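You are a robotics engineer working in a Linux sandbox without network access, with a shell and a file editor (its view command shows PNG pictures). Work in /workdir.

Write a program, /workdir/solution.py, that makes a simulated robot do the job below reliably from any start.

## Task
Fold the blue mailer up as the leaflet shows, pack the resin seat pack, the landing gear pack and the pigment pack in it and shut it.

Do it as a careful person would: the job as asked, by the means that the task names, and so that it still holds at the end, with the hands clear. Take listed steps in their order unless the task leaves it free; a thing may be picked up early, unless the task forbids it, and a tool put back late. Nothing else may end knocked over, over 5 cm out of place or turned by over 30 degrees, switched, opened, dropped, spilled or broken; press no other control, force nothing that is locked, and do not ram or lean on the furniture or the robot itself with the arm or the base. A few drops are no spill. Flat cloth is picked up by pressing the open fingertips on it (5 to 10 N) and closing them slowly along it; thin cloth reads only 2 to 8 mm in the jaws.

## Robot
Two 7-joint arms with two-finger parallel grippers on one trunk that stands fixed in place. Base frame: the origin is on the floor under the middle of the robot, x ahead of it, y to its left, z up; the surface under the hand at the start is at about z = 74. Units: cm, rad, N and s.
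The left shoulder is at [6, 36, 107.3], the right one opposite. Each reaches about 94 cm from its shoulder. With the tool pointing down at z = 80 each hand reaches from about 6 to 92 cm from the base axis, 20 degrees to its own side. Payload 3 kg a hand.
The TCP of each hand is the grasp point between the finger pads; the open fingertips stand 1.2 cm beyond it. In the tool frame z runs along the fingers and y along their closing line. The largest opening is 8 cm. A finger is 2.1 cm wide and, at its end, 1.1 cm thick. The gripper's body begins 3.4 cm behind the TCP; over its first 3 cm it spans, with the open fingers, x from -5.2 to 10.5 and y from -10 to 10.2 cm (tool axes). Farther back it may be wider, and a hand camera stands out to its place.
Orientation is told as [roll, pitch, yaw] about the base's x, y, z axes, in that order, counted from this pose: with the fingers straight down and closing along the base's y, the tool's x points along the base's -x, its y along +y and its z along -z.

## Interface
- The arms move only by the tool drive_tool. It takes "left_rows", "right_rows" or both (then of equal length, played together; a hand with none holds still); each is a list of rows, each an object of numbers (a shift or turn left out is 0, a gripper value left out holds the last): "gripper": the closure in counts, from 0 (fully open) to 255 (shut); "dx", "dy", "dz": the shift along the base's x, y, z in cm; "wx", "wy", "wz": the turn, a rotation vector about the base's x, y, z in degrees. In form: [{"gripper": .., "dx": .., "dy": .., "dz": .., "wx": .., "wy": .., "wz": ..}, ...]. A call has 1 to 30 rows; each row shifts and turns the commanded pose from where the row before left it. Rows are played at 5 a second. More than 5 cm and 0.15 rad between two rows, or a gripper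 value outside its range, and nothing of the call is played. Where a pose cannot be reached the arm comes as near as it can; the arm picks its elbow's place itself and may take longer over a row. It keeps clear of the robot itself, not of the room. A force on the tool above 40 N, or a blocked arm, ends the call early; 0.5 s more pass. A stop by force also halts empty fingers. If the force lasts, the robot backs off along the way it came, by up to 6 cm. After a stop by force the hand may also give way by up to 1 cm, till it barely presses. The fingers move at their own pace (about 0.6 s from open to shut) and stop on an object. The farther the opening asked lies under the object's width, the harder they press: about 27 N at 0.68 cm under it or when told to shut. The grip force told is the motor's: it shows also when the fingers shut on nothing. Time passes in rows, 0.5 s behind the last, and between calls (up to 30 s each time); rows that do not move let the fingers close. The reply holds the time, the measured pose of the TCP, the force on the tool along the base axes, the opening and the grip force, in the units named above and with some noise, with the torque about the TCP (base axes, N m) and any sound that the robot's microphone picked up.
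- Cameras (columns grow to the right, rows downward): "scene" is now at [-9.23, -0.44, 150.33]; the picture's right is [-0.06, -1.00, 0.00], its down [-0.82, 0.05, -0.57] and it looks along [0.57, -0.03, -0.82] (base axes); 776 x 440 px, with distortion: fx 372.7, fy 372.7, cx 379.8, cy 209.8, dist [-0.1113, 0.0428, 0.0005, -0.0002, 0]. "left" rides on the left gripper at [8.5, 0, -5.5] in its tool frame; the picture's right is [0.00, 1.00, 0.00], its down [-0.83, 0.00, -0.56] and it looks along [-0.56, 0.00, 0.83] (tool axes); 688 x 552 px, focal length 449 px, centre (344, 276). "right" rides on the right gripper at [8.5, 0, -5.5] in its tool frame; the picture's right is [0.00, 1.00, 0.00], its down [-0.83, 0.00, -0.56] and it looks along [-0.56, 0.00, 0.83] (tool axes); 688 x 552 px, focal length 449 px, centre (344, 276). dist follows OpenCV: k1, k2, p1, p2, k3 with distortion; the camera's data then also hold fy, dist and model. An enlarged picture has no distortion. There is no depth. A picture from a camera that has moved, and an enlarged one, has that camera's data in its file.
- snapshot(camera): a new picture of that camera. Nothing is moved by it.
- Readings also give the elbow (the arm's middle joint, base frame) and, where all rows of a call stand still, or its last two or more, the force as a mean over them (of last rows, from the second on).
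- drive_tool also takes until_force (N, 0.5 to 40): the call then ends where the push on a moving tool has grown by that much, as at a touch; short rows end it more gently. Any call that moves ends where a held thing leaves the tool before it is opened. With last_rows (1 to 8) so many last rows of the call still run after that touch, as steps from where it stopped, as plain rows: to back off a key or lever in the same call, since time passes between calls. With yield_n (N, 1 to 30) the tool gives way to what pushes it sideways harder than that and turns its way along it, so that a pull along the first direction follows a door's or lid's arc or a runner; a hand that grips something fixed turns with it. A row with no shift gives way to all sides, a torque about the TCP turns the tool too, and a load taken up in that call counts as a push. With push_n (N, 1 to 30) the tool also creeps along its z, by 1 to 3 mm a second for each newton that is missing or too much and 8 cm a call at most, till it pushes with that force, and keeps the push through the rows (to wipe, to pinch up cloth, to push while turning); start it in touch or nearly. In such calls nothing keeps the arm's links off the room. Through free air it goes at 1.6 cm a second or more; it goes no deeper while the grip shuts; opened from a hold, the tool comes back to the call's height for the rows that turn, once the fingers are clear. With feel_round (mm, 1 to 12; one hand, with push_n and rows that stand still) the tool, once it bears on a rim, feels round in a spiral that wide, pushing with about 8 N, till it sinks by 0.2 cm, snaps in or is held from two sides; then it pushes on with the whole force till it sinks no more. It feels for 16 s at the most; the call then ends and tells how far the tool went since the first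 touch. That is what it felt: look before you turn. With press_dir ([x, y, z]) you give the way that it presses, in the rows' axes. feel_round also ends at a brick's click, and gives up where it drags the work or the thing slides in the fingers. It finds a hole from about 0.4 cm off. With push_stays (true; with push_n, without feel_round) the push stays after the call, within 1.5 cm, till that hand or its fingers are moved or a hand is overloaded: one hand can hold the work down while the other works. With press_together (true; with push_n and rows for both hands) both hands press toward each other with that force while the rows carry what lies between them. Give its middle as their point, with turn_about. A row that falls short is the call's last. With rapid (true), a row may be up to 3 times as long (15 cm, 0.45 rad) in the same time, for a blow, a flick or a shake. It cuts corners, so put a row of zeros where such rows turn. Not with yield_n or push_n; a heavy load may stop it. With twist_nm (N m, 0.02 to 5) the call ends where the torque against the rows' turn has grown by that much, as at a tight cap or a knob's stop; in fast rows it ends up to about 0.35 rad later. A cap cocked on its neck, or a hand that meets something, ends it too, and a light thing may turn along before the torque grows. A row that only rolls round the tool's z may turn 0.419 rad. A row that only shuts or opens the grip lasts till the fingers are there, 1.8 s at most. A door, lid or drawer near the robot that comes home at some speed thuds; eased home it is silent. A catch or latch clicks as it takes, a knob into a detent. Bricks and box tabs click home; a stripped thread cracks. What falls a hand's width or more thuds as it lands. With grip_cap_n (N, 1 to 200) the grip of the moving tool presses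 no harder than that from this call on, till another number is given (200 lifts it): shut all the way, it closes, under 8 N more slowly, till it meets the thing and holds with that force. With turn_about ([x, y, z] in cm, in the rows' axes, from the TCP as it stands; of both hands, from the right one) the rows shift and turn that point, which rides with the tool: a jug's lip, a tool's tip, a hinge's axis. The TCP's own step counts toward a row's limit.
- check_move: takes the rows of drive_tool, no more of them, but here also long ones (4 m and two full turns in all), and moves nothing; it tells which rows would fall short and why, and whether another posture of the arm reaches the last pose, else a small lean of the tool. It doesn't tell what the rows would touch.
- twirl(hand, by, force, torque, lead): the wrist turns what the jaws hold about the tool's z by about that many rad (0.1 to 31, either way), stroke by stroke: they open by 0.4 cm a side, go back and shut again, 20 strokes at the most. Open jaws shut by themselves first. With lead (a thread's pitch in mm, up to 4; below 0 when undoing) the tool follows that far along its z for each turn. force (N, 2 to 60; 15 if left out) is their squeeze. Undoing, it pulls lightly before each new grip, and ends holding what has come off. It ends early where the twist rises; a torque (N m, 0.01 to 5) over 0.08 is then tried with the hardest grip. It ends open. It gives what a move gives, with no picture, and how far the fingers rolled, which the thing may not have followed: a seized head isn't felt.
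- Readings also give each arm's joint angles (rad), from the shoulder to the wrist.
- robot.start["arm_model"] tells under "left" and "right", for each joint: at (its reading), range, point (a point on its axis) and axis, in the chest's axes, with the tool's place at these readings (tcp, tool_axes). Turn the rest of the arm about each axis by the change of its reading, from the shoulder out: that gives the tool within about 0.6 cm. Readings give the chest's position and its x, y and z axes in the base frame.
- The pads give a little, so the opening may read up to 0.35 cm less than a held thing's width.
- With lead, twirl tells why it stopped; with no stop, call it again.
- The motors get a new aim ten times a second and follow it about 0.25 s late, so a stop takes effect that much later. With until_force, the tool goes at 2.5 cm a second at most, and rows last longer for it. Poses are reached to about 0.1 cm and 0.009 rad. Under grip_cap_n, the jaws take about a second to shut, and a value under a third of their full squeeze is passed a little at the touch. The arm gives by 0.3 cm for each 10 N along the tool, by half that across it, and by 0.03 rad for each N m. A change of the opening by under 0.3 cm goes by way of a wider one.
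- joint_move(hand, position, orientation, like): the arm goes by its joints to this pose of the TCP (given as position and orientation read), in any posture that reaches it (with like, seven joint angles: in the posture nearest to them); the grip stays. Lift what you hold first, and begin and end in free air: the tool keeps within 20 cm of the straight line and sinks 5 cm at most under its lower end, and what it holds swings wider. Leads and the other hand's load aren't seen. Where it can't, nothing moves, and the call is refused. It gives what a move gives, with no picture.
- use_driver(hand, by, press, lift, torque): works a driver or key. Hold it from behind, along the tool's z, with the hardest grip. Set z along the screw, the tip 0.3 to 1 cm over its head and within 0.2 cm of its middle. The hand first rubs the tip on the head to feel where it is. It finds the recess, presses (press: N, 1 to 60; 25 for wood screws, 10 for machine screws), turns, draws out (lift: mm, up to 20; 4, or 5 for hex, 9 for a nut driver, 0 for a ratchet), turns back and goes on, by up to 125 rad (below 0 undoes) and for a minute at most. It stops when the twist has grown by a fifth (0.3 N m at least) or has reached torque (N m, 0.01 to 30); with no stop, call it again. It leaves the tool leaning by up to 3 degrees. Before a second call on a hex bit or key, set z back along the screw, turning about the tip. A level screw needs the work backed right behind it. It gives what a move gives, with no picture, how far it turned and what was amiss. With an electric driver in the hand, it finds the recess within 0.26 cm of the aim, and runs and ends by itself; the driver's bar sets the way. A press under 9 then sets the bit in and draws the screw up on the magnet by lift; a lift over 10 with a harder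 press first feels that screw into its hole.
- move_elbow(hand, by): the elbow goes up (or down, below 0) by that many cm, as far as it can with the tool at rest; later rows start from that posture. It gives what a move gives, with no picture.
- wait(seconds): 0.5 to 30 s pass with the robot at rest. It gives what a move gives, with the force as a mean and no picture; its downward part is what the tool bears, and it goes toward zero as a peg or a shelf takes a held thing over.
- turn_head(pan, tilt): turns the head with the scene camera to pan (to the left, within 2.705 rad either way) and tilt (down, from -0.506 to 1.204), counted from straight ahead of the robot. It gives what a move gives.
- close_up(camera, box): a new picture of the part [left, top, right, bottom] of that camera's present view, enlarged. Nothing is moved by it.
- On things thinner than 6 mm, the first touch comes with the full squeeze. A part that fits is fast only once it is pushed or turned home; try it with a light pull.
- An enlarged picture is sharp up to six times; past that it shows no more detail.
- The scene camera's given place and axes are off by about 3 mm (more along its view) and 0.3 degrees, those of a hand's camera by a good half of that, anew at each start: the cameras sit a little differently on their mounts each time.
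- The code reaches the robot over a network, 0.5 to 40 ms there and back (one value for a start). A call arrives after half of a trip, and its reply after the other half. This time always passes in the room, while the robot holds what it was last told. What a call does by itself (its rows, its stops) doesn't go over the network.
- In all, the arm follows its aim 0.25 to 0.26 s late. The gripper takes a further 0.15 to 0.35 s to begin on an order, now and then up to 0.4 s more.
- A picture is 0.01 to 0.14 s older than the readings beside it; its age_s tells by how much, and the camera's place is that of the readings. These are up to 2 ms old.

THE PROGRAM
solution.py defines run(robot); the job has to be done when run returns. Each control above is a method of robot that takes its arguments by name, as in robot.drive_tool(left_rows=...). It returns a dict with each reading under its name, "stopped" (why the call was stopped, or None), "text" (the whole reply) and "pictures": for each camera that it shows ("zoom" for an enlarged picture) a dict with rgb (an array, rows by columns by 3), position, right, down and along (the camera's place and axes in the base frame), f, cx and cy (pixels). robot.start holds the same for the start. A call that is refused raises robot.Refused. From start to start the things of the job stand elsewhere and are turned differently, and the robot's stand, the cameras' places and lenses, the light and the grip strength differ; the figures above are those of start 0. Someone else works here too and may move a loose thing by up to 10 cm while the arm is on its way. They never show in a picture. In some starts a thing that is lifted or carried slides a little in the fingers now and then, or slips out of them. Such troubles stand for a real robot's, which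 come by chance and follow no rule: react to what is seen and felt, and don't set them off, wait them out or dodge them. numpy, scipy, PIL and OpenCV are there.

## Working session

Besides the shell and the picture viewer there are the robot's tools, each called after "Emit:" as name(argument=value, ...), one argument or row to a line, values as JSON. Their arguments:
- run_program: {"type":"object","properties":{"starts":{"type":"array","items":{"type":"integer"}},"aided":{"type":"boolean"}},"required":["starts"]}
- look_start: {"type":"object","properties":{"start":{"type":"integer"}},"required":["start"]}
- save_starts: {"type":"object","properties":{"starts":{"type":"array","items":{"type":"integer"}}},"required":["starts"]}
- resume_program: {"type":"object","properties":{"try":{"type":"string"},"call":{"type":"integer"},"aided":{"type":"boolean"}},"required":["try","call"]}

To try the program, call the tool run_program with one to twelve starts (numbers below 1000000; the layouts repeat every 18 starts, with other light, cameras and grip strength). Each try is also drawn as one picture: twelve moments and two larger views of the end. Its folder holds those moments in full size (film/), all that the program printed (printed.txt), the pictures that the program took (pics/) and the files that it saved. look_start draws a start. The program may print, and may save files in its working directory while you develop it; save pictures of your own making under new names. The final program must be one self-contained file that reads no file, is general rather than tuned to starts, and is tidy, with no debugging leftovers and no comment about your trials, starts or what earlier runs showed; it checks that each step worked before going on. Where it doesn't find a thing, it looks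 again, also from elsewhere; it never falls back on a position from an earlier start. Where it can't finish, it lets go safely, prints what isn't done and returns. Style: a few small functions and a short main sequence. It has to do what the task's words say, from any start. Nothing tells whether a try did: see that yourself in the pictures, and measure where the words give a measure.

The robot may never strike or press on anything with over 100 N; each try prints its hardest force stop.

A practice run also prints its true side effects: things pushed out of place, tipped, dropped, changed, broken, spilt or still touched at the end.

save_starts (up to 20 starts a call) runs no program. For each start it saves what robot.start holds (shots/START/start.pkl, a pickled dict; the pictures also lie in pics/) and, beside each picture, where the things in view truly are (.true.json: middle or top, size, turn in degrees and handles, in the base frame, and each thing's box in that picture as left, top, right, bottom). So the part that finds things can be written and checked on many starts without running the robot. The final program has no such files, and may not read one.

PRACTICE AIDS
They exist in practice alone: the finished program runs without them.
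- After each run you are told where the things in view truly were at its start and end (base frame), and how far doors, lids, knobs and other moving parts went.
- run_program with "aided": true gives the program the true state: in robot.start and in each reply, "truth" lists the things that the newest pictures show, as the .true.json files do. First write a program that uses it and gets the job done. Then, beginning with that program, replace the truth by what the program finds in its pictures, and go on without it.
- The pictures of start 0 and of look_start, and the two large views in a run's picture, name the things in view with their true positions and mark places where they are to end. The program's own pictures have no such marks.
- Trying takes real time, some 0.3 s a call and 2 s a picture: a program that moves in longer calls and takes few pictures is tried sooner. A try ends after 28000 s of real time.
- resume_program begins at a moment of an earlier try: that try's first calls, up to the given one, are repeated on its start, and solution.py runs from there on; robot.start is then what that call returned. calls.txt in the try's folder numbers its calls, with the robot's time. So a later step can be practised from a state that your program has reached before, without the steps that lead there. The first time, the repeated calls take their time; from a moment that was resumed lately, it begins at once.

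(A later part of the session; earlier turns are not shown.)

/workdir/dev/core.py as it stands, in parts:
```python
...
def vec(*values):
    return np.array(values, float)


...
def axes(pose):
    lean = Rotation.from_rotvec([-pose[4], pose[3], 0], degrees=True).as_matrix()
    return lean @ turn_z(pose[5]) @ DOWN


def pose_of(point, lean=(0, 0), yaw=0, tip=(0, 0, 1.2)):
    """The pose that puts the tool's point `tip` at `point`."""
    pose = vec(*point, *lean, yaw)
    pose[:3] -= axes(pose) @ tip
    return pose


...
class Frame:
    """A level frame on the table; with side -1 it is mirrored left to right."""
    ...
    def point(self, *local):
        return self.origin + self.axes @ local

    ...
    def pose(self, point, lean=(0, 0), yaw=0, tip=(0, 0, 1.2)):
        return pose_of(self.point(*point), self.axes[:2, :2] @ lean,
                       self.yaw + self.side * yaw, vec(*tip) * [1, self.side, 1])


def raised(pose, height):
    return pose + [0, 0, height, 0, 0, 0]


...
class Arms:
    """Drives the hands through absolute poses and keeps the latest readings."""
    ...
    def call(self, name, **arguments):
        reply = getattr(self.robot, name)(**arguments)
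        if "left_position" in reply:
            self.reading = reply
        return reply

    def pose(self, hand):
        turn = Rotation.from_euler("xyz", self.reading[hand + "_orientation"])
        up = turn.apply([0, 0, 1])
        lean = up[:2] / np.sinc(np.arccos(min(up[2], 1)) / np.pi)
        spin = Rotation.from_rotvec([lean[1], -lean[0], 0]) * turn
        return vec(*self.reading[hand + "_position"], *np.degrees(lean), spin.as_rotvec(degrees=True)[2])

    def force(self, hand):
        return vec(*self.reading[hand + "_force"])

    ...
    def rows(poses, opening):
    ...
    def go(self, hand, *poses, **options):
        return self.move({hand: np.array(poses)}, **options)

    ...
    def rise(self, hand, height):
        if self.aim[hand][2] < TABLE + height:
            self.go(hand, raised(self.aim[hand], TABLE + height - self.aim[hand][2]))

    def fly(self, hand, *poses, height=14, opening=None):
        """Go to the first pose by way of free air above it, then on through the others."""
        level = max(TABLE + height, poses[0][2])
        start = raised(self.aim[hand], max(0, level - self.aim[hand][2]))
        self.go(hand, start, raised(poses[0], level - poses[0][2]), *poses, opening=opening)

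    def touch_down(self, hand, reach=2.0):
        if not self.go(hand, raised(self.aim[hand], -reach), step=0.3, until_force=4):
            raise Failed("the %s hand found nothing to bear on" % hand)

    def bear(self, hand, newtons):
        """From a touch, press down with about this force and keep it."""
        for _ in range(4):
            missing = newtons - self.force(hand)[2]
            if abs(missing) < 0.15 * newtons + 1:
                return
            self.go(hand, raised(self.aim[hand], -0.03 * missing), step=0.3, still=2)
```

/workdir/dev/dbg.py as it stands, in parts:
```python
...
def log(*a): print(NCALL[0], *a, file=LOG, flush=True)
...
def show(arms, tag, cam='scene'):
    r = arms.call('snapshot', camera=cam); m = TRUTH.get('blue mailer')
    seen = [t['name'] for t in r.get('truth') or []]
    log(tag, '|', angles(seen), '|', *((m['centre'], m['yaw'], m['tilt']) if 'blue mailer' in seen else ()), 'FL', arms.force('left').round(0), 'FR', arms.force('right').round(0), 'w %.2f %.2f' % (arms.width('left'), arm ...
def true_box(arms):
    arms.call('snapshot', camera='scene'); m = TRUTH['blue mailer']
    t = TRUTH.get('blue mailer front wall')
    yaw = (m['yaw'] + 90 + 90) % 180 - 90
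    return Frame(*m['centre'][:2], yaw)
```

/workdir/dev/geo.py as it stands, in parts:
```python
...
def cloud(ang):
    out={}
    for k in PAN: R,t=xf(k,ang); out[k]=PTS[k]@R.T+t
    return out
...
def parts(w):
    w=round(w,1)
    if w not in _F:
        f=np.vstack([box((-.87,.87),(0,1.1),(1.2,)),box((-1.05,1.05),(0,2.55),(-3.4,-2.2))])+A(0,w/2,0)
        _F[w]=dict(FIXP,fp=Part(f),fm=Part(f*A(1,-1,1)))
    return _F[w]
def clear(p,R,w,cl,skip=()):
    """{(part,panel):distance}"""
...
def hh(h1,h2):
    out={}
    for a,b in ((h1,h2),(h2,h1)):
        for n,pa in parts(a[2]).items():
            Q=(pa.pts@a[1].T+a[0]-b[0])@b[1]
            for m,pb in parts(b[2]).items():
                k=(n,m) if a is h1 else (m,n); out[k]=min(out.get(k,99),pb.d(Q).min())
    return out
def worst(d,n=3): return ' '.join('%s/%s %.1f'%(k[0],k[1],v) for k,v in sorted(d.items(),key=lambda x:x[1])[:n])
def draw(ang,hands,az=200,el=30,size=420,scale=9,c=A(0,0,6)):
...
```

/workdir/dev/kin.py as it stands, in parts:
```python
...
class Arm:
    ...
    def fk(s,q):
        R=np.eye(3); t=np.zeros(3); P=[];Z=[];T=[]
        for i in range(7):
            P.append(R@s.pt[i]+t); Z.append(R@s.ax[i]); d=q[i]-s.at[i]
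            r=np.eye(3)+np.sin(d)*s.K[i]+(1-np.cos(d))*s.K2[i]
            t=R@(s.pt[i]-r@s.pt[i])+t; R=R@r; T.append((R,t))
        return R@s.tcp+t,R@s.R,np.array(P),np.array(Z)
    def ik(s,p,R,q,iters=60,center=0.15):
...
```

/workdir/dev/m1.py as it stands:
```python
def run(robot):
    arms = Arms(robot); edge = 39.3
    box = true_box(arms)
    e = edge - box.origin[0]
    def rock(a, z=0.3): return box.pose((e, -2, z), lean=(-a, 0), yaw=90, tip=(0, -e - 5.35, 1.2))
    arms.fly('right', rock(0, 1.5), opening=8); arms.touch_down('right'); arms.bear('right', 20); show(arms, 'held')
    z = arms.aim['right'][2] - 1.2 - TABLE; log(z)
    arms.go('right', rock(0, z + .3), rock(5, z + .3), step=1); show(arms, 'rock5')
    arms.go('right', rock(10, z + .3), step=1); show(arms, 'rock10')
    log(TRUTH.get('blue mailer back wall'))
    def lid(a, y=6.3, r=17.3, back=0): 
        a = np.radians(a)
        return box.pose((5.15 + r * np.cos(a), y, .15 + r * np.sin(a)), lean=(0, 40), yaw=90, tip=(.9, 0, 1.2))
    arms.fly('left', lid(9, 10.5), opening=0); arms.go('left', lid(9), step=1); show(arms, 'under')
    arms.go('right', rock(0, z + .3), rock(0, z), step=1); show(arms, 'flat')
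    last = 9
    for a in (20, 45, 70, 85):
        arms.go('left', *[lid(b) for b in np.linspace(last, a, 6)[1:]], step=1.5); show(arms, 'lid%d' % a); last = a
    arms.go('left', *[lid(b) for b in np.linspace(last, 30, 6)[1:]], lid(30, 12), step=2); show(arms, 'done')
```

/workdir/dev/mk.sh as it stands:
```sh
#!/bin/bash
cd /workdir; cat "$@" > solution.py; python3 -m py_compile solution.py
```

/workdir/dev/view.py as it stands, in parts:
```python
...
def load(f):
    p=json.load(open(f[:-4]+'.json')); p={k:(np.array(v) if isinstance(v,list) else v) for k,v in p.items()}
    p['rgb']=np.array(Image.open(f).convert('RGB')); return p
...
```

View /workdir/pics/s.png

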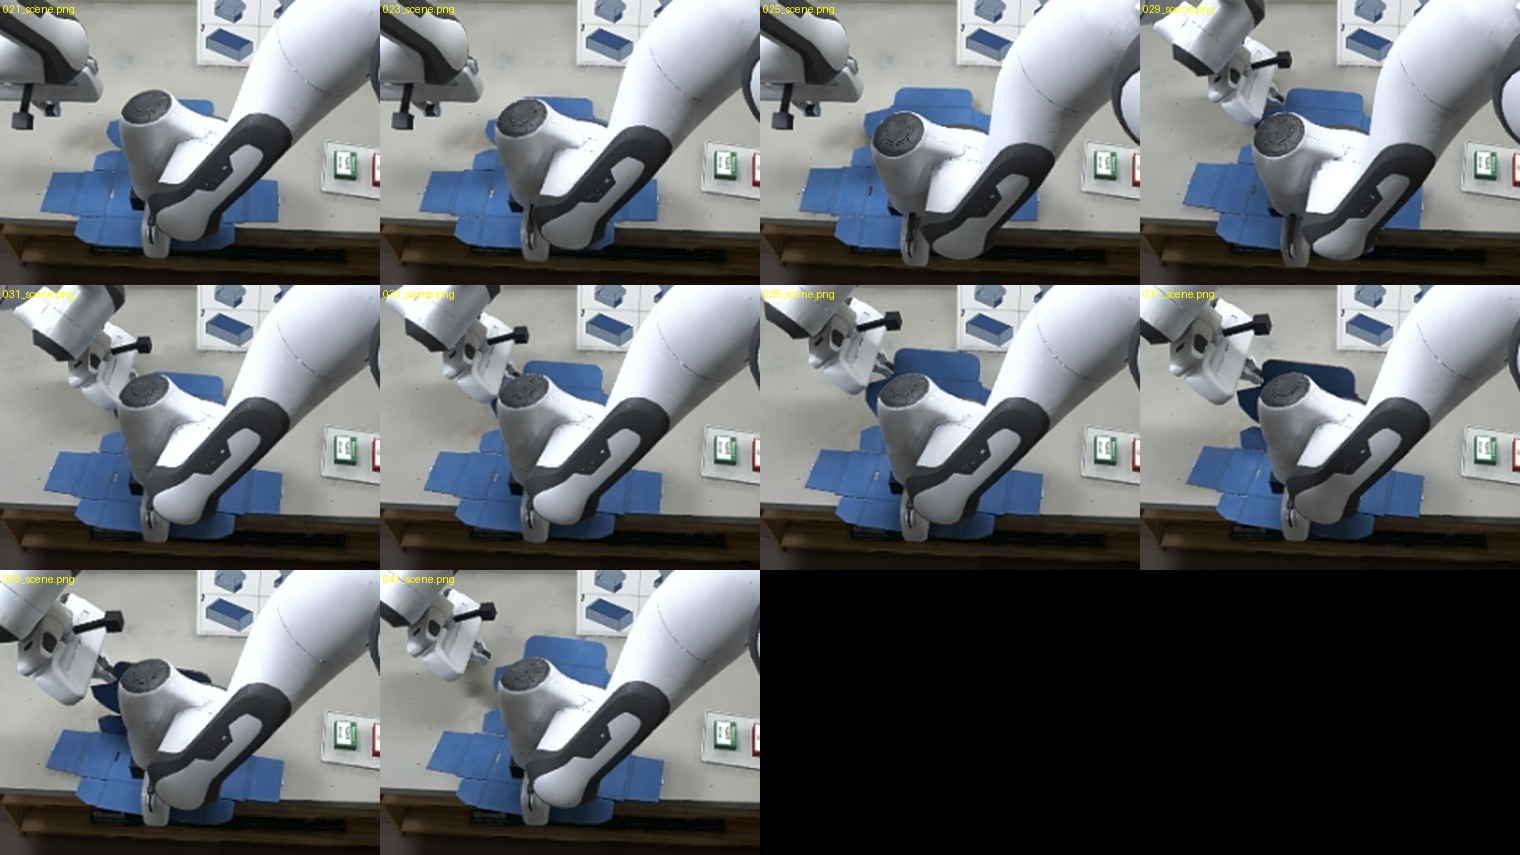

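```bash
cd /workdir/dev; cat > chk.py <<'E'
from geo import *
import core
from core import Frame, axes, vec
B=Frame(0,0,0)
def H(pose,w): return (pose[:3]-[0,0,74],axes(pose),w)
def rep(tag,ang,hands,skips=((),()),n=2):
    cl=cloud(ang); hs=[H(*h) for h in hands]
    print(tag,' | '.join(worst(clear(*h,cl,sk),n) for h,sk in zip(hs,skips)),'| hh',worst(hh(*hs),2) if len(hs)>1 else '')
def pic(items,views=((200,30),(270,0)),size=300,scale=7):
    from PIL import Image
    Image.fromarray(np.vstack([np.hstack([draw(a,[H(*h) for h in hs],az,el,size,scale) for a,hs in items]) for az,el in views])).save('/workdir/pics/s.png')
E
cat > c2.py <<'E'
from chk import *
def front(a):
    t=np.radians(a); y=np.interp(a,[50,110],[-3.5,-8]); ly=np.interp(a,[50,110],[0,-10])
    r,d=(5.8,1.4) if a<55 else (4.4,0)
    return B.pose((-5.15-r*np.cos(t)-.15*np.sin(t),y,.15+r*np.sin(t)-.15*np.cos(t)),lean=(-35,ly),yaw=90,tip=(0,4,1.2-d))
hold=B.pose((2,4.8,.3),lean=(12,0))
for a in (0,30,55,70,90,110,130,150,160):
    rep(a,dict(front=a,back=40),[(hold,5),(front(a),8)],([('f','base'),('f','table')],[('f','front'),('all','table')]))
E
python3 c2.py
```

```text
0 fp/outerL 1.0 block/back 1.1 | fm/base 2.4 body/front 2.9 | hh cam/block 2.3 body/body 2.6
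30 fp/outerL 1.0 block/back 1.1 | body/front 3.0 fp/base 3.6 | hh cam/block 1.7 body/body 2.6
55 fp/outerL 1.0 block/back 1.1 | body/front 3.0 block/front 4.0 | hh body/fm 1.4 cam/block 2.1
70 fp/outerL 1.0 block/back 1.1 | body/front 2.9 body/fearR 3.1 | hh body/fm 1.0 body/body 2.7
90 fp/outerL 1.0 block/back 1.1 | fp/fearR 1.7 fp/outerR 3.1 | hh body/fm 0.9 body/body 2.4
110 fp/outerL 1.0 block/back 1.1 | fp/fearR 0.4 fp/outerR 2.6 | hh body/fm 2.2 body/body 2.6
130 fp/outerL 1.0 block/back 1.1 | fp/fearR 0.4 fp/outerR 1.9 | hh body/fm 2.2 body/block 2.2
150 fp/outerL 1.0 block/back 1.1 | fp/fearR 0.4 fp/outerR 1.1 | hh body/block 1.5 body/body 2.1
160 fp/front 0.9 fm/front 0.9 | fp/fearR 0.4 fp/base 0.6 | hh body/block 1.3 body/body 2.0
```

```bash
cd /workdir; cat > dev/m2.py <<'E'
def run(robot):
    arms = Arms(robot); edge = 39.3
    arms.rise('right', 12); arms.go('right', pose_of((42, -5, 90), yaw=90))
    box = true_box(arms)
    arms.fly('left', box.pose((2, 4.8, 1.8), lean=(12, 0)), opening=5, height=18); arms.touch_down('left'); arms.bear('left', 27); show(arms, 'held')
    def front(a):
        t=np.radians(a); y=np.interp(a,[50,110],[-3.5,-8]); ly=np.interp(a,[50,110],[0,-10])
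        r,d=(5.8,1.4) if a<55 else (4.4,0)
        return box.pose((-5.15-r*np.cos(t)-.15*np.sin(t),y,.15+r*np.sin(t)-.15*np.cos(t)),lean=(-35,ly),yaw=90,tip=(0,4,1.2-d))
    arms.fly('right', front(0) + [-2, 0, -.5, 0, 0, 0], opening=8, height=12); arms.go('right', raised(front(0), -.5), step=1); show(arms, 'under')
    last = 0
    for a in (15, 40, 90, 130, 145, 155, 70, 165, 70):
        arms.go('right', *[front(b) for b in np.linspace(last, a, 2 + int(abs(a - last) / 10))[1:]], step=.8, still=2); show(arms, 'front%d' % a); last = a
    arms.go('right', front(50)); arms.rise('right', 16)
    arms.rise('left', 16); show(arms, 'free')
E
dev/mk.sh dev/core.py dev/dbg.py dev/m2.py; tail -1 runs/016_start13/calls.txt
```

```text
36 45.2 s snapshot
```

Emit:
resume_program(
  try="016_start13",
  call=36,
  aided=true,
)

```text
start 13: the program crashed; ended at 59 s after 9 calls; force stops 0; side effects: mailer is still touched; picture: runs/017_start13/film.png
truly, at the start (base frame, cm): blue mailer middle [53.3, 16.5, 74.1], turned -83.0 degrees; resin seat pack middle [51.8, -32.4, 75.2], turned 169.0 degrees; blue mailer inside top [53.7, 16.5, 74.3], turned -83.0 degrees; landing gear pack middle [52.7, -25.3, 75.2], turned 172.0 degrees; pigment pack middle [53.7, -18.2, 75.2], turned 175.0 degrees; spares tray middle [52.7, -25.3, 74.4], turned 172.0 degrees; blue mailer left outer wall middle [51.7, 29.1, 74.1], turned to -0.0 degrees (shut 90.0, open 0.0); blue mailer front wall middle [45.4, 15.4, 74.1], turned to 0.0 degrees (shut 90.0, open 0.0); blue mailer left front ear middle [44.0, 27.1, 74.1], turned to -0.0 degrees (shut 90.0, open 0.0); blue mailer left wall top middle [51.3, 32.3, 74.1], turned to -0.0 degrees (shut 90.0, open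 0.0); blue mailer left back ear middle [59.7, 29.1, 74.1], turned to 0.0 degrees (shut 90.0, open 0.0); blue mailer back wall middle [61.3, 17.5, 74.1], turned to -0.0 degrees (shut 90.0, open 0.0); blue mailer left inner wall middle [50.9, 35.5, 74.1], turned to -0.0 degrees (shut 90.0, open 0.0); blue mailer right inner wall middle [55.8, -2.5, 74.1], turned to -0.0 degrees (shut 90.0, open 0.0); blue mailer right front ear middle [47.0, 3.8, 74.1], turned to -0.0 degrees (shut 90.0, open 0.0); blue mailer right outer wall middle [55.0, 3.8, 74.1], turned to -0.0 degrees (shut 90.0, open 0.0)
truly, at the end (base frame, cm): blue mailer middle [45.8, 16.1, 74.1], turned -97.0 degrees; resin seat pack middle [51.8, -32.4, 75.2], turned 169.0 degrees; blue mailer inside top [46.2, 16.0, 74.3], turned -97.0 degrees; landing gear pack middle [52.7, -25.3, 75.2], turned 172.0 degrees; blue mailer back wall middle [53.3, 15.2, 75.8], turned to 34.1 degrees (shut 90.0, open 0.0); blue mailer left outer wall middle [47.3, 28.8, 74.2], turned to 0.1 degrees (shut 90.0, open 0.0); blue mailer left back ear middle [54.6, 26.9, 75.7], turned to 0.0 degrees (shut 90.0, open 0.0); blue mailer left wall top middle [47.7, 32.0, 74.2], turned to -0.0 degrees (shut 90.0, open 0.0); blue mailer front wall middle [37.8, 17.0, 74.2], turned to 0.1 degrees (shut 90.0, open 0.0); blue mailer left front ear middle [39.4, 28.7, 74.2], turned to 0.2 degrees (shut 90.0, open 0.0); blue mailer lid middle [59.8, 14.4, 80.2], turned to 0.3 degrees (shut 90.0, open 0.0); blue mailer left lid wing middle [61.1, 25.1, 80.2], turned to 0.0 degrees (shut 90.0, open 0.0); blue mailer left inner wall middle [48.1, 35.1, 74.2], turned to 0.0 degrees (shut 90.0, open 0.0); blue mailer right front ear middle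 [36.6, 5.4, 74.2], turned to 0.2 degrees (shut 90.0, open 0.0); blue mailer right wall top middle [43.9, 0.2, 74.2], turned to 0.1 degrees (shut 90.0, open 0.0); blue mailer right outer wall middle [44.3, 3.4, 74.2], turned to 0.5 degrees (shut 90.0, open 0.0)
truly, parts that move: blue mailer left outer wall turns from 90 (shut) to 0 (open) degrees: -0 at the start, -0.1 to 0.1 on the way, 0.1 at the end; blue mailer front wall turns from 90 (shut) to 0 (open) degrees: 0 at the start, -7.6 to 0.1 on the way, 0.1 at the end; blue mailer left front ear turns from 90 (shut) to 0 (open) degrees: -0 at the start, -0 to 0.2 on the way, 0.2 at the end; blue mailer left wall top turns from 90 (shut) to 0 (open) degrees: -0 at the start, -0 to -0 on the way, -0 at the end; blue mailer left back ear turns from 90 (shut) to 0 (open) degrees: 0 at the start, 0 to 0 on the way, 0 at the end; blue mailer back wall turns from 90 (shut) to 0 (open) degrees: -0 at the start, -0.1 to 85.4 on the way, 34.1 at the end; blue mailer left inner wall turns from 90 (shut) to 0 (open) degrees: -0 at the start, -0 to -0 on the way, 0 at the end; blue mailer right inner wall turns from 90 (shut) to 0 (open) degrees: -0 at the start, -0 to 0.1 on the way, 0.1 at the end
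Traceback (most recent call last):
  File "solution.py", line 202, in run
    arms.fly('right', front(0) + [-2, 0, -.5, 0, 0, 0], opening=8, height=12); arms.go('right', raised(front(0), -.5), step=1); show(arms, 'under')
    ~~~~~~~~^^^^^^^^^^^^^^^^^^^^^^^^^^^^^^^^^^^^^^^^^^^^^^^^^^^^^^^^^^^^^^^^^
  File "solution.py", line 147, in fly
    self.go(hand, start, raised(poses[0], level - poses[0][2]), *poses, opening=opening)
    ~~~~~~~^^^^^^^^^^^^^^^^^^^^^^^^^^^^^^^^^^^^^^^^^^^^^^^^^^^^^^^^^^^^^^^^^^^^^^^^^^^^^
  File "solution.py", line 134, in go
    return self.move({hand: np.array(poses)}, **options)
           ~~~~~~~~~^^^^^^^^^^^^^^^^^^^^^^^^^^^^^^^^^^^^
  File "solution.py", line 120, in move
    raise Failed("the %s hand fell short of its pose %s" % (hand, miss.round(1)))
<run_path>.Failed: the right hand fell short of its pose [  3.5 -11.4  13.   20.9  -2.5   4.6]
```

```bash
cd /workdir; d=$(ls -d runs/*|tail -1); cat $d/log.txt; tail -1 $d/calls.txt
```

```text
8 held | B=34 | [45.8, 16.1, 74.1] -97.0 0 FL [-7.  4. 27.] FR [0. 1. 0.] w 5.03 7.98
45 58.9 s drive_tool
```

View /workdir/runs/017_start13/film.png

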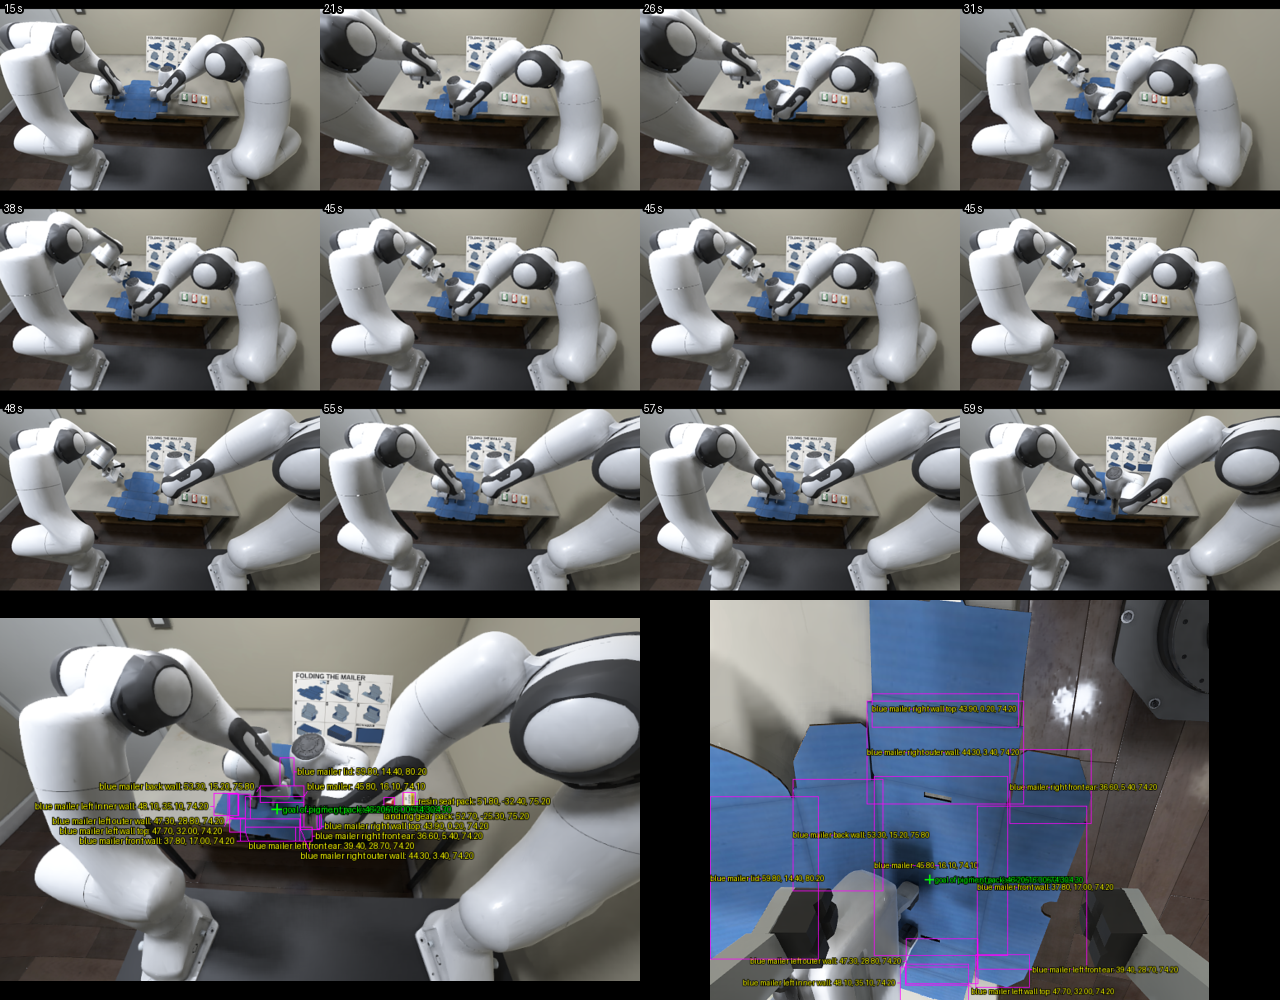

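```bash
cd /workdir; cat >> dev/dbg.py <<'E'
def guarded(fn, robot):
    arms = Arms(robot)
    try: fn(arms)
    except Failed as e:
        log('FAILED', e); log(arms.reading['text'][:1500].split('time:')[0], arms.reading['left_joint angles'], arms.reading['right_joint angles'], arms.pose('left'), arms.pose('right'), arms.force('left'), arms.force('right'))
def run(robot): guarded(main, robot)
E
cat > dev/t.py <<'E'
def main(arms):
    log(arms.reading['text'])
E
dev/mk.sh dev/core.py dev/dbg.py dev/t.py; sed -i 's/^def run(robot):/def main(arms):/; s/arms = Arms(robot); //' dev/m1.py dev/m2.py
```

```text
(no output)
```

Emit:
resume_program(
  try="017_start13",
  call=45,
)

```text
start 13: the program ran to its end; ended at 59 s after 0 calls; force stops 0; side effects: mailer is still touched; picture: runs/018_start13/film.png
truly, at the start (base frame, cm): blue mailer middle [53.3, 16.5, 74.1], turned -83.0 degrees; resin seat pack middle [51.8, -32.4, 75.2], turned 169.0 degrees; blue mailer inside top [53.7, 16.5, 74.3], turned -83.0 degrees; landing gear pack middle [52.7, -25.3, 75.2], turned 172.0 degrees; pigment pack middle [53.7, -18.2, 75.2], turned 175.0 degrees; spares tray middle [52.7, -25.3, 74.4], turned 172.0 degrees; blue mailer left outer wall middle [51.7, 29.1, 74.1], turned to -0.0 degrees (shut 90.0, open 0.0); blue mailer front wall middle [45.4, 15.4, 74.1], turned to 0.0 degrees (shut 90.0, open 0.0); blue mailer left front ear middle [44.0, 27.1, 74.1], turned to -0.0 degrees (shut 90.0, open 0.0); blue mailer left wall top middle [51.3, 32.3, 74.1], turned to -0.0 degrees (shut 90.0, open 0.0); blue mailer left back ear middle [59.7, 29.1, 74.1], turned to 0.0 degrees (shut 90.0, open 0.0); blue mailer back wall middle [61.3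, 17.5, 74.1], turned to -0.0 degrees (shut 90.0, open 0.0); blue mailer left inner wall middle [50.9, 35.5, 74.1], turned to -0.0 degrees (shut 90.0, open 0.0); blue mailer right inner wall middle [55.8, -2.5, 74.1], turned to -0.0 degrees (shut 90.0, open 0.0); blue mailer right front ear middle [47.0, 3.8, 74.1], turned to -0.0 degrees (shut 90.0, open 0.0); blue mailer right outer wall middle [55.0, 3.8, 74.1], turned to -0.0 degrees (shut 90.0, open 0.0)
truly, at the end (base frame, cm): blue mailer middle [45.8, 16.1, 74.1], turned -97.0 degrees; resin seat pack middle [51.8, -32.4, 75.2], turned 169.0 degrees; blue mailer inside top [46.2, 16.0, 74.3], turned -97.0 degrees; landing gear pack middle [52.7, -25.3, 75.2], turned 172.0 degrees; blue mailer back wall middle [53.3, 15.2, 75.8], turned to 34.1 degrees (shut 90.0, open 0.0); blue mailer left outer wall middle [47.3, 28.8, 74.2], turned to 0.1 degrees (shut 90.0, open 0.0); blue mailer left back ear middle [54.6, 26.9, 75.7], turned to 0.0 degrees (shut 90.0, open 0.0); blue mailer left wall top middle [47.7, 32.0, 74.2], turned to -0.0 degrees (shut 90.0, open 0.0); blue mailer front wall middle [37.8, 17.0, 74.2], turned to 0.1 degrees (shut 90.0, open 0.0); blue mailer left front ear middle [39.4, 28.7, 74.2], turned to 0.2 degrees (shut 90.0, open 0.0); blue mailer lid middle [59.8, 14.4, 80.2], turned to 0.3 degrees (shut 90.0, open 0.0); blue mailer left lid wing middle [61.1, 25.1, 80.2], turned to 0.0 degrees (shut 90.0, open 0.0); blue mailer left inner wall middle [48.1, 35.1, 74.2], turned to 0.0 degrees (shut 90.0, open 0.0); blue mailer right front ear middle [36.6, 5.4, 74.2], turned to 0.2 degrees (shut 90.0, open 0.0); blue mailer right wall top middle [43.9, 0.2, 74.2], turned to 0.1 degrees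 (shut 90.0, open 0.0); blue mailer right outer wall middle [44.3, 3.4, 74.2], turned to 0.5 degrees (shut 90.0, open 0.0)
truly, parts that move: blue mailer left outer wall turns from 90 (shut) to 0 (open) degrees: -0 at the start, -0.1 to 0.1 on the way, 0.1 at the end; blue mailer front wall turns from 90 (shut) to 0 (open) degrees: 0 at the start, -1.7 to 0.1 on the way, 0.1 at the end; blue mailer left front ear turns from 90 (shut) to 0 (open) degrees: -0 at the start, -0 to 0.2 on the way, 0.2 at the end; blue mailer left wall top turns from 90 (shut) to 0 (open) degrees: -0 at the start, -0 to -0 on the way, -0 at the end; blue mailer left back ear turns from 90 (shut) to 0 (open) degrees: 0 at the start, 0 to 0 on the way, 0 at the end; blue mailer back wall turns from 90 (shut) to 0 (open) degrees: -0 at the start, -0 to 34.2 on the way, 34.1 at the end; blue mailer left inner wall turns from 90 (shut) to 0 (open) degrees: -0 at the start, -0 to -0 on the way, 0 at the end; blue mailer right inner wall turns from 90 (shut) to 0 (open) degrees: -0 at the start, -0 to 0.1 on the way, 0.1 at the end
```

```bash
cd /workdir; d=$(ls -d runs/*|tail -1); cat $d/log.txt
```

```text
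0 time: 58.9
left_position: [48.57, 20.71, 75.63]
left_orientation: [0.0, 0.204, -0.122]
left_force: [-7.6, 3.1, 27.8]
left_ft_torque: [0.02, -0.12, -0.01]
left_width: 5.06
left_gripper_force: 0.5
left_joint angles: [0.176, 0.469, 0.141, 2.377, -0.054, 0.501, 0.236]
left_elbow: [27.1, 31.22, 131.71]
right_position: [39.3, 2.3, 88.59]
right_orientation: [-0.243, 0.021, 1.527]
right_force: [0.3, -0.3, -0.6]
right_ft_torque: [-0.05, 0.03, -0.03]
right_width: 7.98
right_gripper_force: 0.0
right_joint angles: [0.387, 0.188, 0.468, 2.424, -0.637, 0.492, -0.133]
right_elbow: [16.71, -27.55, 137.12]
right hand out of reach, approached as far as the arm can: row 4 (row 4: the arm would meet the other arm; short by 1.7 cm and 0.052 rad)
right joints allow a turn about the tool's z of: [0.349, 0.0]
chest position: [-0.07, -0.0, 107.31]
chest axes: [[1.0, 0.0001, 0.0006], [-0.0001, 1.0, 0.0001], [-0.0006, -0.0001, 1.0]]
head pan, tilt: [0.044, 0.876]
```

```bash
cd /workdir; cat > dev/t.py <<'E'
def main(arms):
    def chk(hand, *poses):
        P = np.vstack([arms.aim[hand], *poses])
        r = arms.call('check_move', **{hand + '_rows': arms.rows(P, None)})
        return r
    a = arms.aim['right']
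    r = chk('right', a + [0, 10, 0, 0, 0, 0]); log(r.keys(), r['text'])
    r = chk('right', *[a + [0, k, 0, 0, 0, 0] for k in range(1, 12)]); log(r['text'])
    r = chk('right', *[a + [-k, 0, 0, 0, 0, 0] for k in range(1, 12)]); log(r['text'])
    r = chk('right', *[a + [0, 0, -k, 0, 0, 0] for k in range(1, 12)]); log(r['text'])
    log({k: v for k, v in arms.robot.start.items() if k not in ('pictures', 'text')}.keys())
E
dev/mk.sh dev/core.py dev/dbg.py dev/t.py
```

```text
(no output)
```

Emit:
resume_program(
  try="017_start13",
  call=45,
)

```text
start 13: the program ran to its end; ended at 59 s after 4 calls; force stops 0; side effects: mailer is still touched; picture: runs/019_start13/film.png
truly, at the start (base frame, cm): blue mailer middle [53.3, 16.5, 74.1], turned -83.0 degrees; resin seat pack middle [51.8, -32.4, 75.2], turned 169.0 degrees; blue mailer inside top [53.7, 16.5, 74.3], turned -83.0 degrees; landing gear pack middle [52.7, -25.3, 75.2], turned 172.0 degrees; pigment pack middle [53.7, -18.2, 75.2], turned 175.0 degrees; spares tray middle [52.7, -25.3, 74.4], turned 172.0 degrees; blue mailer left outer wall middle [51.7, 29.1, 74.1], turned to -0.0 degrees (shut 90.0, open 0.0); blue mailer front wall middle [45.4, 15.4, 74.1], turned to 0.0 degrees (shut 90.0, open 0.0); blue mailer left front ear middle [44.0, 27.1, 74.1], turned to -0.0 degrees (shut 90.0, open 0.0); blue mailer left wall top middle [51.3, 32.3, 74.1], turned to -0.0 degrees (shut 90.0, open 0.0); blue mailer left back ear middle [59.7, 29.1, 74.1], turned to 0.0 degrees (shut 90.0, open 0.0); blue mailer back wall middle [61.3, 17.5, 74.1], turned to -0.0 degrees (shut 90.0, open 0.0); blue mailer left inner wall middle [50.9, 35.5, 74.1], turned to -0.0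 degrees (shut 90.0, open 0.0); blue mailer right inner wall middle [55.8, -2.5, 74.1], turned to -0.0 degrees (shut 90.0, open 0.0); blue mailer right front ear middle [47.0, 3.8, 74.1], turned to -0.0 degrees (shut 90.0, open 0.0); blue mailer right outer wall middle [55.0, 3.8, 74.1], turned to -0.0 degrees (shut 90.0, open 0.0)
truly, at the end (base frame, cm): blue mailer middle [45.8, 16.1, 74.1], turned -97.0 degrees; resin seat pack middle [51.8, -32.4, 75.2], turned 169.0 degrees; blue mailer inside top [46.2, 16.0, 74.3], turned -97.0 degrees; landing gear pack middle [52.7, -25.3, 75.2], turned 172.0 degrees; blue mailer back wall middle [53.3, 15.2, 75.8], turned to 34.1 degrees (shut 90.0, open 0.0); blue mailer left outer wall middle [47.3, 28.8, 74.2], turned to 0.1 degrees (shut 90.0, open 0.0); blue mailer left back ear middle [54.6, 26.9, 75.7], turned to 0.0 degrees (shut 90.0, open 0.0); blue mailer left wall top middle [47.7, 32.0, 74.2], turned to -0.0 degrees (shut 90.0, open 0.0); blue mailer front wall middle [37.8, 17.0, 74.2], turned to 0.1 degrees (shut 90.0, open 0.0); blue mailer left front ear middle [39.4, 28.7, 74.2], turned to 0.2 degrees (shut 90.0, open 0.0); blue mailer lid middle [59.8, 14.4, 80.2], turned to 0.3 degrees (shut 90.0, open 0.0); blue mailer left inner wall middle [48.1, 35.1, 74.2], turned to 0.0 degrees (shut 90.0, open 0.0); blue mailer right front ear middle [36.6, 5.4, 74.2], turned to 0.2 degrees (shut 90.0, open 0.0); blue mailer right wall top middle [43.9, 0.2, 74.2], turned to 0.1 degrees (shut 90.0, open 0.0); blue mailer right outer wall middle [44.3, 3.4, 74.2], turned to 0.5 degrees (shut 90.0, open 0.0); blue mailer right inner wall middle [43.5, -2.9, 74.2], turned to 0.1 degrees (shut 90.0, open 0.0)
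truly, parts that move: blue mailer left outer wall turns from 90 (shut) to 0 (open) degrees: -0 at the start, -0 to 0.1 on the way, 0.1 at the end; blue mailer front wall turns from 90 (shut) to 0 (open) degrees: 0 at the start, 0 to 0.1 on the way, 0.1 at the end; blue mailer left front ear turns from 90 (shut) to 0 (open) degrees: -0 at the start, -0 to 0.2 on the way, 0.2 at the end; blue mailer left wall top turns from 90 (shut) to 0 (open) degrees: -0 at the start, -0 to -0 on the way, -0 at the end; blue mailer left back ear turns from 90 (shut) to 0 (open) degrees: 0 at the start, 0 to 0 on the way, 0 at the end; blue mailer back wall turns from 90 (shut) to 0 (open) degrees: -0 at the start, -0 to 34.1 on the way, 34.1 at the end; blue mailer left inner wall turns from 90 (shut) to 0 (open) degrees: -0 at the start, -0 to -0 on the way, 0 at the end; blue mailer right inner wall turns from 90 (shut) to 0 (open) degrees: -0 at the start, -0 to 0.1 on the way, 0.1 at the end
```

```bash
cd /workdir; d=$(ls -d runs/*|tail -1); cat $d/log.txt | cut -c1-700
```

```text
1 dict_keys(['stopped', 'text', 'right hand would fall short', 'pictures']) right hand would fall short: row 1 (row 1: the arm would meet the other arm; short by 10.1 cm and 0.0 rad; no clear posture reaches the last pose from here)
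2 right hand would fall short: row 1, 2, 3, 4, 5, 6, 7, 8, 9, 10, 11 (row 1: the arm would meet the other arm; short by 1.1 cm and 0.0 rad; no clear posture reaches the last pose from here)
3 every row is in reach
4 right hand would fall short: row 1, 2, 3, 4, 6, 7, 8, 9 (row 1: the arm would meet the other arm; short by 1.0 cm and 0.0 rad; another posture of the arm reaches the last pose)
4 dict_keys(['stopped', 'time', 'left_position', 'left_orientation', 'left_force', 'left_ft_torque', 'left_width', 'left_gripper_force', 'left_joint angles', 'left_elbow', 'right_position', 'right_orientation', 'right_force', 'right_ft_torque', 'right_width', 'right_gripper_force', 'right_joint angles', 'right_elbow', 'right hand out of reach, approached as far as the arm can', "right joints allow a turn about the tool's z of", 'chest position', 'chest axes', 'head pan, tilt', 'arm_model'])
```

```bash
cd /workdir; cat > dev/t.py <<'E'
import re, pickle
def main(arms):
    out = []
    arms.go('right', pose_of((50, -28, 95)))
    for ly in (0, -90):
        L = vec(50, 10, 95, 0, 0, ly)
        arms.go('left', L)
        for ry in (0, 90):
            arms.go('right', vec(50, -28, 95, 0, 0, ry))
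            for dz in (-14, -7, 0, 7, 14, 21):
                line = []
                for dx in (-20, -14, -7, 0, 7, 14, 20):
                    P = np.vstack([arms.aim['right']] + [vec(50 + dx, 10 - d, 95 + dz, 0, 0, ry) for d in range(30, 0, -1)])
                    t = arms.call('check_move', right_rows=arms.rows(P, None))['text']
                    m = re.search(r'short: row (\d+).*?short by ([\d.]+)', t)
                    d = 31 - int(m[1]) + float(m[2]) if m else 0
                    line.append('%5.1f%s' % (d, ' ' if not m or 'other arm' in t else '?'))
                    out.append((ly, ry, dx, dz, d, t))
                log(ly, ry, '%4d' % dz, *line)
    pickle.dump(out, open('probe.pkl', 'wb'))
    log(arms.reading['left_joint angles'])
E
dev/mk.sh dev/core.py dev/dbg.py dev/t.py
```

```text
(no output)
```

Emit:
run_program(
  starts=[13],
  aided=true,
)

```text
start 13: the program ran to its end; ended at 21 s after 175 calls; force stops 0; side effects: none; picture: runs/020_start13/film.png
truly, at the start (base frame, cm): blue mailer middle [53.3, 16.5, 74.1], turned -83.0 degrees; resin seat pack middle [51.8, -32.4, 75.2], turned 169.0 degrees; blue mailer inside top [53.7, 16.5, 74.3], turned -83.0 degrees; landing gear pack middle [52.7, -25.3, 75.2], turned 172.0 degrees; pigment pack middle [53.7, -18.2, 75.2], turned 175.0 degrees; spares tray middle [52.7, -25.3, 74.4], turned 172.0 degrees; blue mailer left outer wall middle [51.7, 29.1, 74.1], turned to -0.0 degrees (shut 90.0, open 0.0); blue mailer front wall middle [45.4, 15.4, 74.1], turned to 0.0 degrees (shut 90.0, open 0.0); blue mailer left front ear middle [44.0, 27.1, 74.1], turned to -0.0 degrees (shut 90.0, open 0.0); blue mailer left wall top middle [51.3, 32.3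, 74.1], turned to -0.0 degrees (shut 90.0, open 0.0); blue mailer left back ear middle [59.7, 29.1, 74.1], turned to 0.0 degrees (shut 90.0, open 0.0); blue mailer back wall middle [61.3, 17.5, 74.1], turned to -0.0 degrees (shut 90.0, open 0.0); blue mailer left inner wall middle [50.9, 35.5, 74.1], turned to -0.0 degrees (shut 90.0, open 0.0); blue mailer right inner wall middle [55.8, -2.5, 74.1], turned to -0.0 degrees (shut 90.0, open 0.0); blue mailer right front ear middle [47.0, 3.8, 74.1], turned to -0.0 degrees (shut 90.0, open 0.0); blue mailer right outer wall middle [55.0, 3.8, 74.1], turned to -0.0 degrees (shut 90.0, open 0.0)
truly, at the end (base frame, cm): blue mailer middle [53.3, 16.5, 74.1], turned -83.0 degrees; resin seat pack middle [51.8, -32.4, 75.2], turned 169.0 degrees; blue mailer inside top [53.7, 16.5, 74.3], turned -83.0 degrees; landing gear pack middle [52.7, -25.3, 75.2], turned 172.0 degrees; pigment pack middle [53.7, -18.2, 75.2], turned 175.0 degrees; spares tray middle [52.7, -25.3, 74.4], turned 172.0 degrees; blue mailer right front ear middle [47.0, 3.8, 74.1], turned to -0.0 degrees (shut 90.0, open 0.0); blue mailer front wall middle [45.4, 15.4, 74.1], turned to 0.0 degrees (shut 90.0, open 0.0); blue mailer right outer wall middle [55.0, 3.8, 74.1], turned to -0.0 degrees (shut 90.0, open 0.0); blue mailer right wall top middle [55.4, 0.6, 74.1], turned to -0.0 degrees (shut 90.0, open 0.0); blue mailer right back ear middle [62.7, 5.9, 74.1], turned to 0.0 degrees (shut 90.0, open 0.0); blue mailer back wall middle [61.3, 17.5, 74.1], turned to -0.0 degrees (shut 90.0, open 0.0); blue mailer right inner wall middle [55.8, -2.5, 74.1], turned to -0.0 degrees (shut 90.0, open 0.0); blue mailer left front ear middle [44.0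, 27.1, 74.1], turned to -0.0 degrees (shut 90.0, open 0.0); blue mailer left outer wall middle [51.7, 29.1, 74.1], turned to -0.0 degrees (shut 90.0, open 0.0); blue mailer right lid wing middle [70.6, 7.8, 74.1], turned to 0.0 degrees (shut 90.0, open 0.0)
truly, parts that move: blue mailer left outer wall turns from 90 (shut) to 0 (open) degrees: -0 at the start, -0 to -0 on the way, -0 at the end; blue mailer front wall turns from 90 (shut) to 0 (open) degrees: 0 at the start, 0 to 0 on the way, 0 at the end; blue mailer left front ear turns from 90 (shut) to 0 (open) degrees: -0 at the start, -0 to -0 on the way, -0 at the end; blue mailer left wall top turns from 90 (shut) to 0 (open) degrees: -0 at the start, -0 to -0 on the way, -0 at the end; blue mailer left back ear turns from 90 (shut) to 0 (open) degrees: 0 at the start, 0 to 0 on the way, 0 at the end; blue mailer back wall turns from 90 (shut) to 0 (open) degrees: -0 at the start, -0 to -0 on the way, -0 at the end; blue mailer left inner wall turns from 90 (shut) to 0 (open) degrees: -0 at the start, -0 to -0 on the way, -0 at the end; blue mailer right inner wall turns from 90 (shut) to 0 (open) degrees: -0 at the start, -0 to -0 on the way, -0 at the end
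```

```bash
cd /workdir; d=$(ls -d runs/*|tail -1); cat $d/log.txt | cut -c1-300
```

```text
10 0 0  -14   0.0    7.5   13.1   15.7   13.0   13.6   12.6 
17 0 0   -7  11.3   13.9   12.7   15.6   13.0   12.1   10.7?
24 0 0    0  11.8   14.2   12.2   11.5    9.1    6.5?   8.0 
31 0 0    7  16.3   19.1   16.9   16.4   13.2    7.1?   7.9 
38 0 0   14  18.8   21.0   19.1   15.8   12.9    5.0    2.6?
45 0 0   21  17.2   18.9   17.8   15.1   13.0    3.6    7.9?
53 0 90  -14   0.0    7.5   13.1   15.7   13.0   13.1   12.6 
60 0 90   -7  11.3   13.9   12.7   15.9   13.0   11.7   10.7?
67 0 90    0  11.8   14.2   12.2   11.0    7.8    6.5?   8.0 
74 0 90    7  14.2   15.3   14.1   10.1   11.1    7.1?   7.9 
81 0 90   14  15.0   15.1   15.3   12.4   10.2    6.7    2.6?
88 0 90   21  11.8   13.0   12.5   10.8    9.5    5.9    7.8?
97 -90 0  -14   0.0    7.4   10.3   10.3   10.1    6.4?  10.9 
104 -90 0   -7  11.3   13.9   11.7   11.1    9.9    6.7?  11.1 
111 -90 0    0  11.8   14.2   12.2   11.5    9.1    6.5?   8.9 
118 -90 0    7  16.3   19.1   16.9   16.5   13.4    7.1?   8.0 
125 -90 0   14  18.8   21.0   19.1   15.8   12.9    4.9    2.6?
132 -90 0   21  17.4   18.9   17.9   15.2   13.0    3.9    7.9?
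140 -90 90  -14   0.0    7.4   10.3   10.3   10.1    6.4?  10.9 
147 -90 90   -7  11.3   13.9   11.7   10.8    9.8    6.7?  11.1 
154 -90 90    0  11.8   14.2   12.2    9.4    7.9    6.5?   9.0 
161 -90 90    7  14.2   15.3   14.1   10.4   11.1    7.1?   8.0 
168 -90 90   14  15.0   15.1   15.3   12.4   10.3    7.0    2.6?
175 -90 90   21  11.9   13.1   12.5   10.8    9.5    6.0    7.9?
175 [0.237, 0.066, 0.297, 2.33, -0.028, 0.75, -1.018]
```

```bash
cd /workdir/dev
cat >> chk.py <<'E'
from kin import Arm
ARM={h:Arm(h) for h in ('left','right')}
def solve(h,pose,q=None):
    a=ARM[h]; q=a.at if q is None else q
    p0,R0,_,_=a.fk(q)
    from scipy.spatial.transform import Rotation as Rot
    return a.ik(pose[:3],axes(pose),q,60,0.02)
def balls(h,q):
    a=ARM[h]; p,R,P,Z=a.fk(q)
    W=P[5]+Z[5]*np.linalg.lstsq(np.c_[Z[5],-Z[4]],P[4]-P[5],rcond=None)[0][0]
    f=Z[4]*np.sign(Z[4]@(W-P[3])); s=Z[5]*SG
    out=[]
    def cap(a,b,r1,r2):
        n=int(np.linalg.norm(b-a)/2)+2; out.extend(np.c_[np.linspace(a,b,n),np.linspace(r1,r2,n)])
    cap(W-s*.5,W+s*7.5,5.2,5.4); cap(W+s*8-f*2,W+s*6-f*15,4.5,3.2); cap(W+s*6-f*15,W-f*24,3.2,6); cap(W-f*24,W-f*38,6,6.5)
    cap(p-R[:,2]*16,p-R[:,2]*25,4.8,4.8); cap(p-R[:,2]*21,W,4.8,4.8)
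    return np.array(out)
def armgap(hl,hr,ql=None,qr=None):
    (pl,wl),(pr,wr)=hl,hr
    ql,el=solve('left',pl,ql); qr,er=solve('right',pr,qr)
    bl,br=balls('left',ql),balls('right',qr)
    d={'arm-arm':(np.linalg.norm(bl[:,None,:3]-br[None,:,:3],axis=2)-bl[:,3,None]-br[None,:,3]).min()}
    for n,b,(po,w) in (('Larm-Rhand',bl,hr),('Rarm-Lhand',br,hl)):
        P=np.vstack([pa.pts for k,pa in parts(w).items() if k!='link6'])@axes(po).T+po[:3]
        d[n]=(np.linalg.norm(b[:,None,:3]-P[None],axis=2)-b[:,3,None]).min()
    k=min(d,key=d.get); return d[k],k,ql,qr,max(el,er)
_p,_R,_P,_Z=ARM['left'].fk(ARM['left'].at); SG=-np.sign(_Z[5][1])
def world(pose,edge,y,yaw=0):
    f=Frame(edge,y,yaw); return vec(*f.point(*(pose[:3]-[0,0,74])),*(f.axes[:2,:2]@pose[3:5]),pose[5]+yaw)
def gaps(hl,hr,places=((36,18),(46,16),(56,16),(56,26))):
    out=[]
    for pl in places:
        g=armgap((world(hl[0],*pl),hl[1]),(world(hr[0],*pl),hr[1])); out.append('%5.1f%s%s'%(g[0],g[1][0],'!' if g[4]>.3 else ' '))
    return ' '.join(out)
E
cat > c3.py <<'E'
from chk import *
import pickle
D=pickle.load(open('../runs/020_start13/probe.pkl','rb'))
for ly in (0,):
  for ry in (0,90):
    for dz in (-14,-7,0,7,14,21):
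        print(ry,dz,*['%5.1f%s'%armgap((vec(50,10,95,0,0,ly),8),(vec(50+d[2],10-d[4],95+dz,0,0,ry),8))[:2] for d in D if d[:2]==(ly,ry) and d[3]==dz and abs(d[2])<20])
print(armgap((vec(48.57,20.71,75.63,11.6,-1.4,-7),5),(vec(39.3,2.3,88.6,-14,.7,87),8),A(0.176, 0.469, 0.141, 2.377, -0.054, 0.501, 0.236),A(0.387, 0.188, 0.468, 2.424, -0.637, 0.492, -0.133))[:2])
E
python3 c3.py
```

```text
0 -14   1.3arm-arm   1.1Rarm-Lhand   0.9Rarm-Lhand   0.8Rarm-Lhand   4.2Rarm-Lhand
0 -7   2.5arm-arm   1.0Rarm-Lhand   1.1Rarm-Lhand   1.2Rarm-Lhand   3.8Rarm-Lhand
0 0   2.5arm-arm   1.1arm-arm   0.6Rarm-Lhand  -1.0Larm-Rhand   2.9Larm-Rhand
0 7   2.9Larm-Rhand   1.3Larm-Rhand   1.7Larm-Rhand   1.3Larm-Rhand   2.0Larm-Rhand
0 14   3.7Larm-Rhand   2.2Larm-Rhand   0.8Larm-Rhand   0.9Larm-Rhand  -0.1Larm-Rhand
0 21   2.9Larm-Rhand   2.3Larm-Rhand   0.1Larm-Rhand   0.9Larm-Rhand  -0.1Larm-Rhand
90 -14   1.3arm-arm   1.1Rarm-Lhand   0.9Rarm-Lhand   0.8Rarm-Lhand   4.4Rarm-Lhand
90 -7   2.5arm-arm   1.0Rarm-Lhand   1.4Rarm-Lhand   1.2Rarm-Lhand   3.9Rarm-Lhand
90 0   2.5arm-arm   1.1arm-arm   0.4Rarm-Lhand   0.9arm-arm   3.3Larm-Rhand
90 7   3.7arm-arm   3.1arm-arm   0.2Larm-Rhand   2.9Larm-Rhand   1.8Larm-Rhand
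90 14   2.7Larm-Rhand   3.2Larm-Rhand   2.4Larm-Rhand   2.1Larm-Rhand   1.2Larm-Rhand
90 21   2.2Larm-Rhand   2.2Larm-Rhand   0.8Larm-Rhand   1.7Larm-Rhand   0.6Larm-Rhand
(np.float64(3.7203306901586597), 'Larm-Rhand')
```

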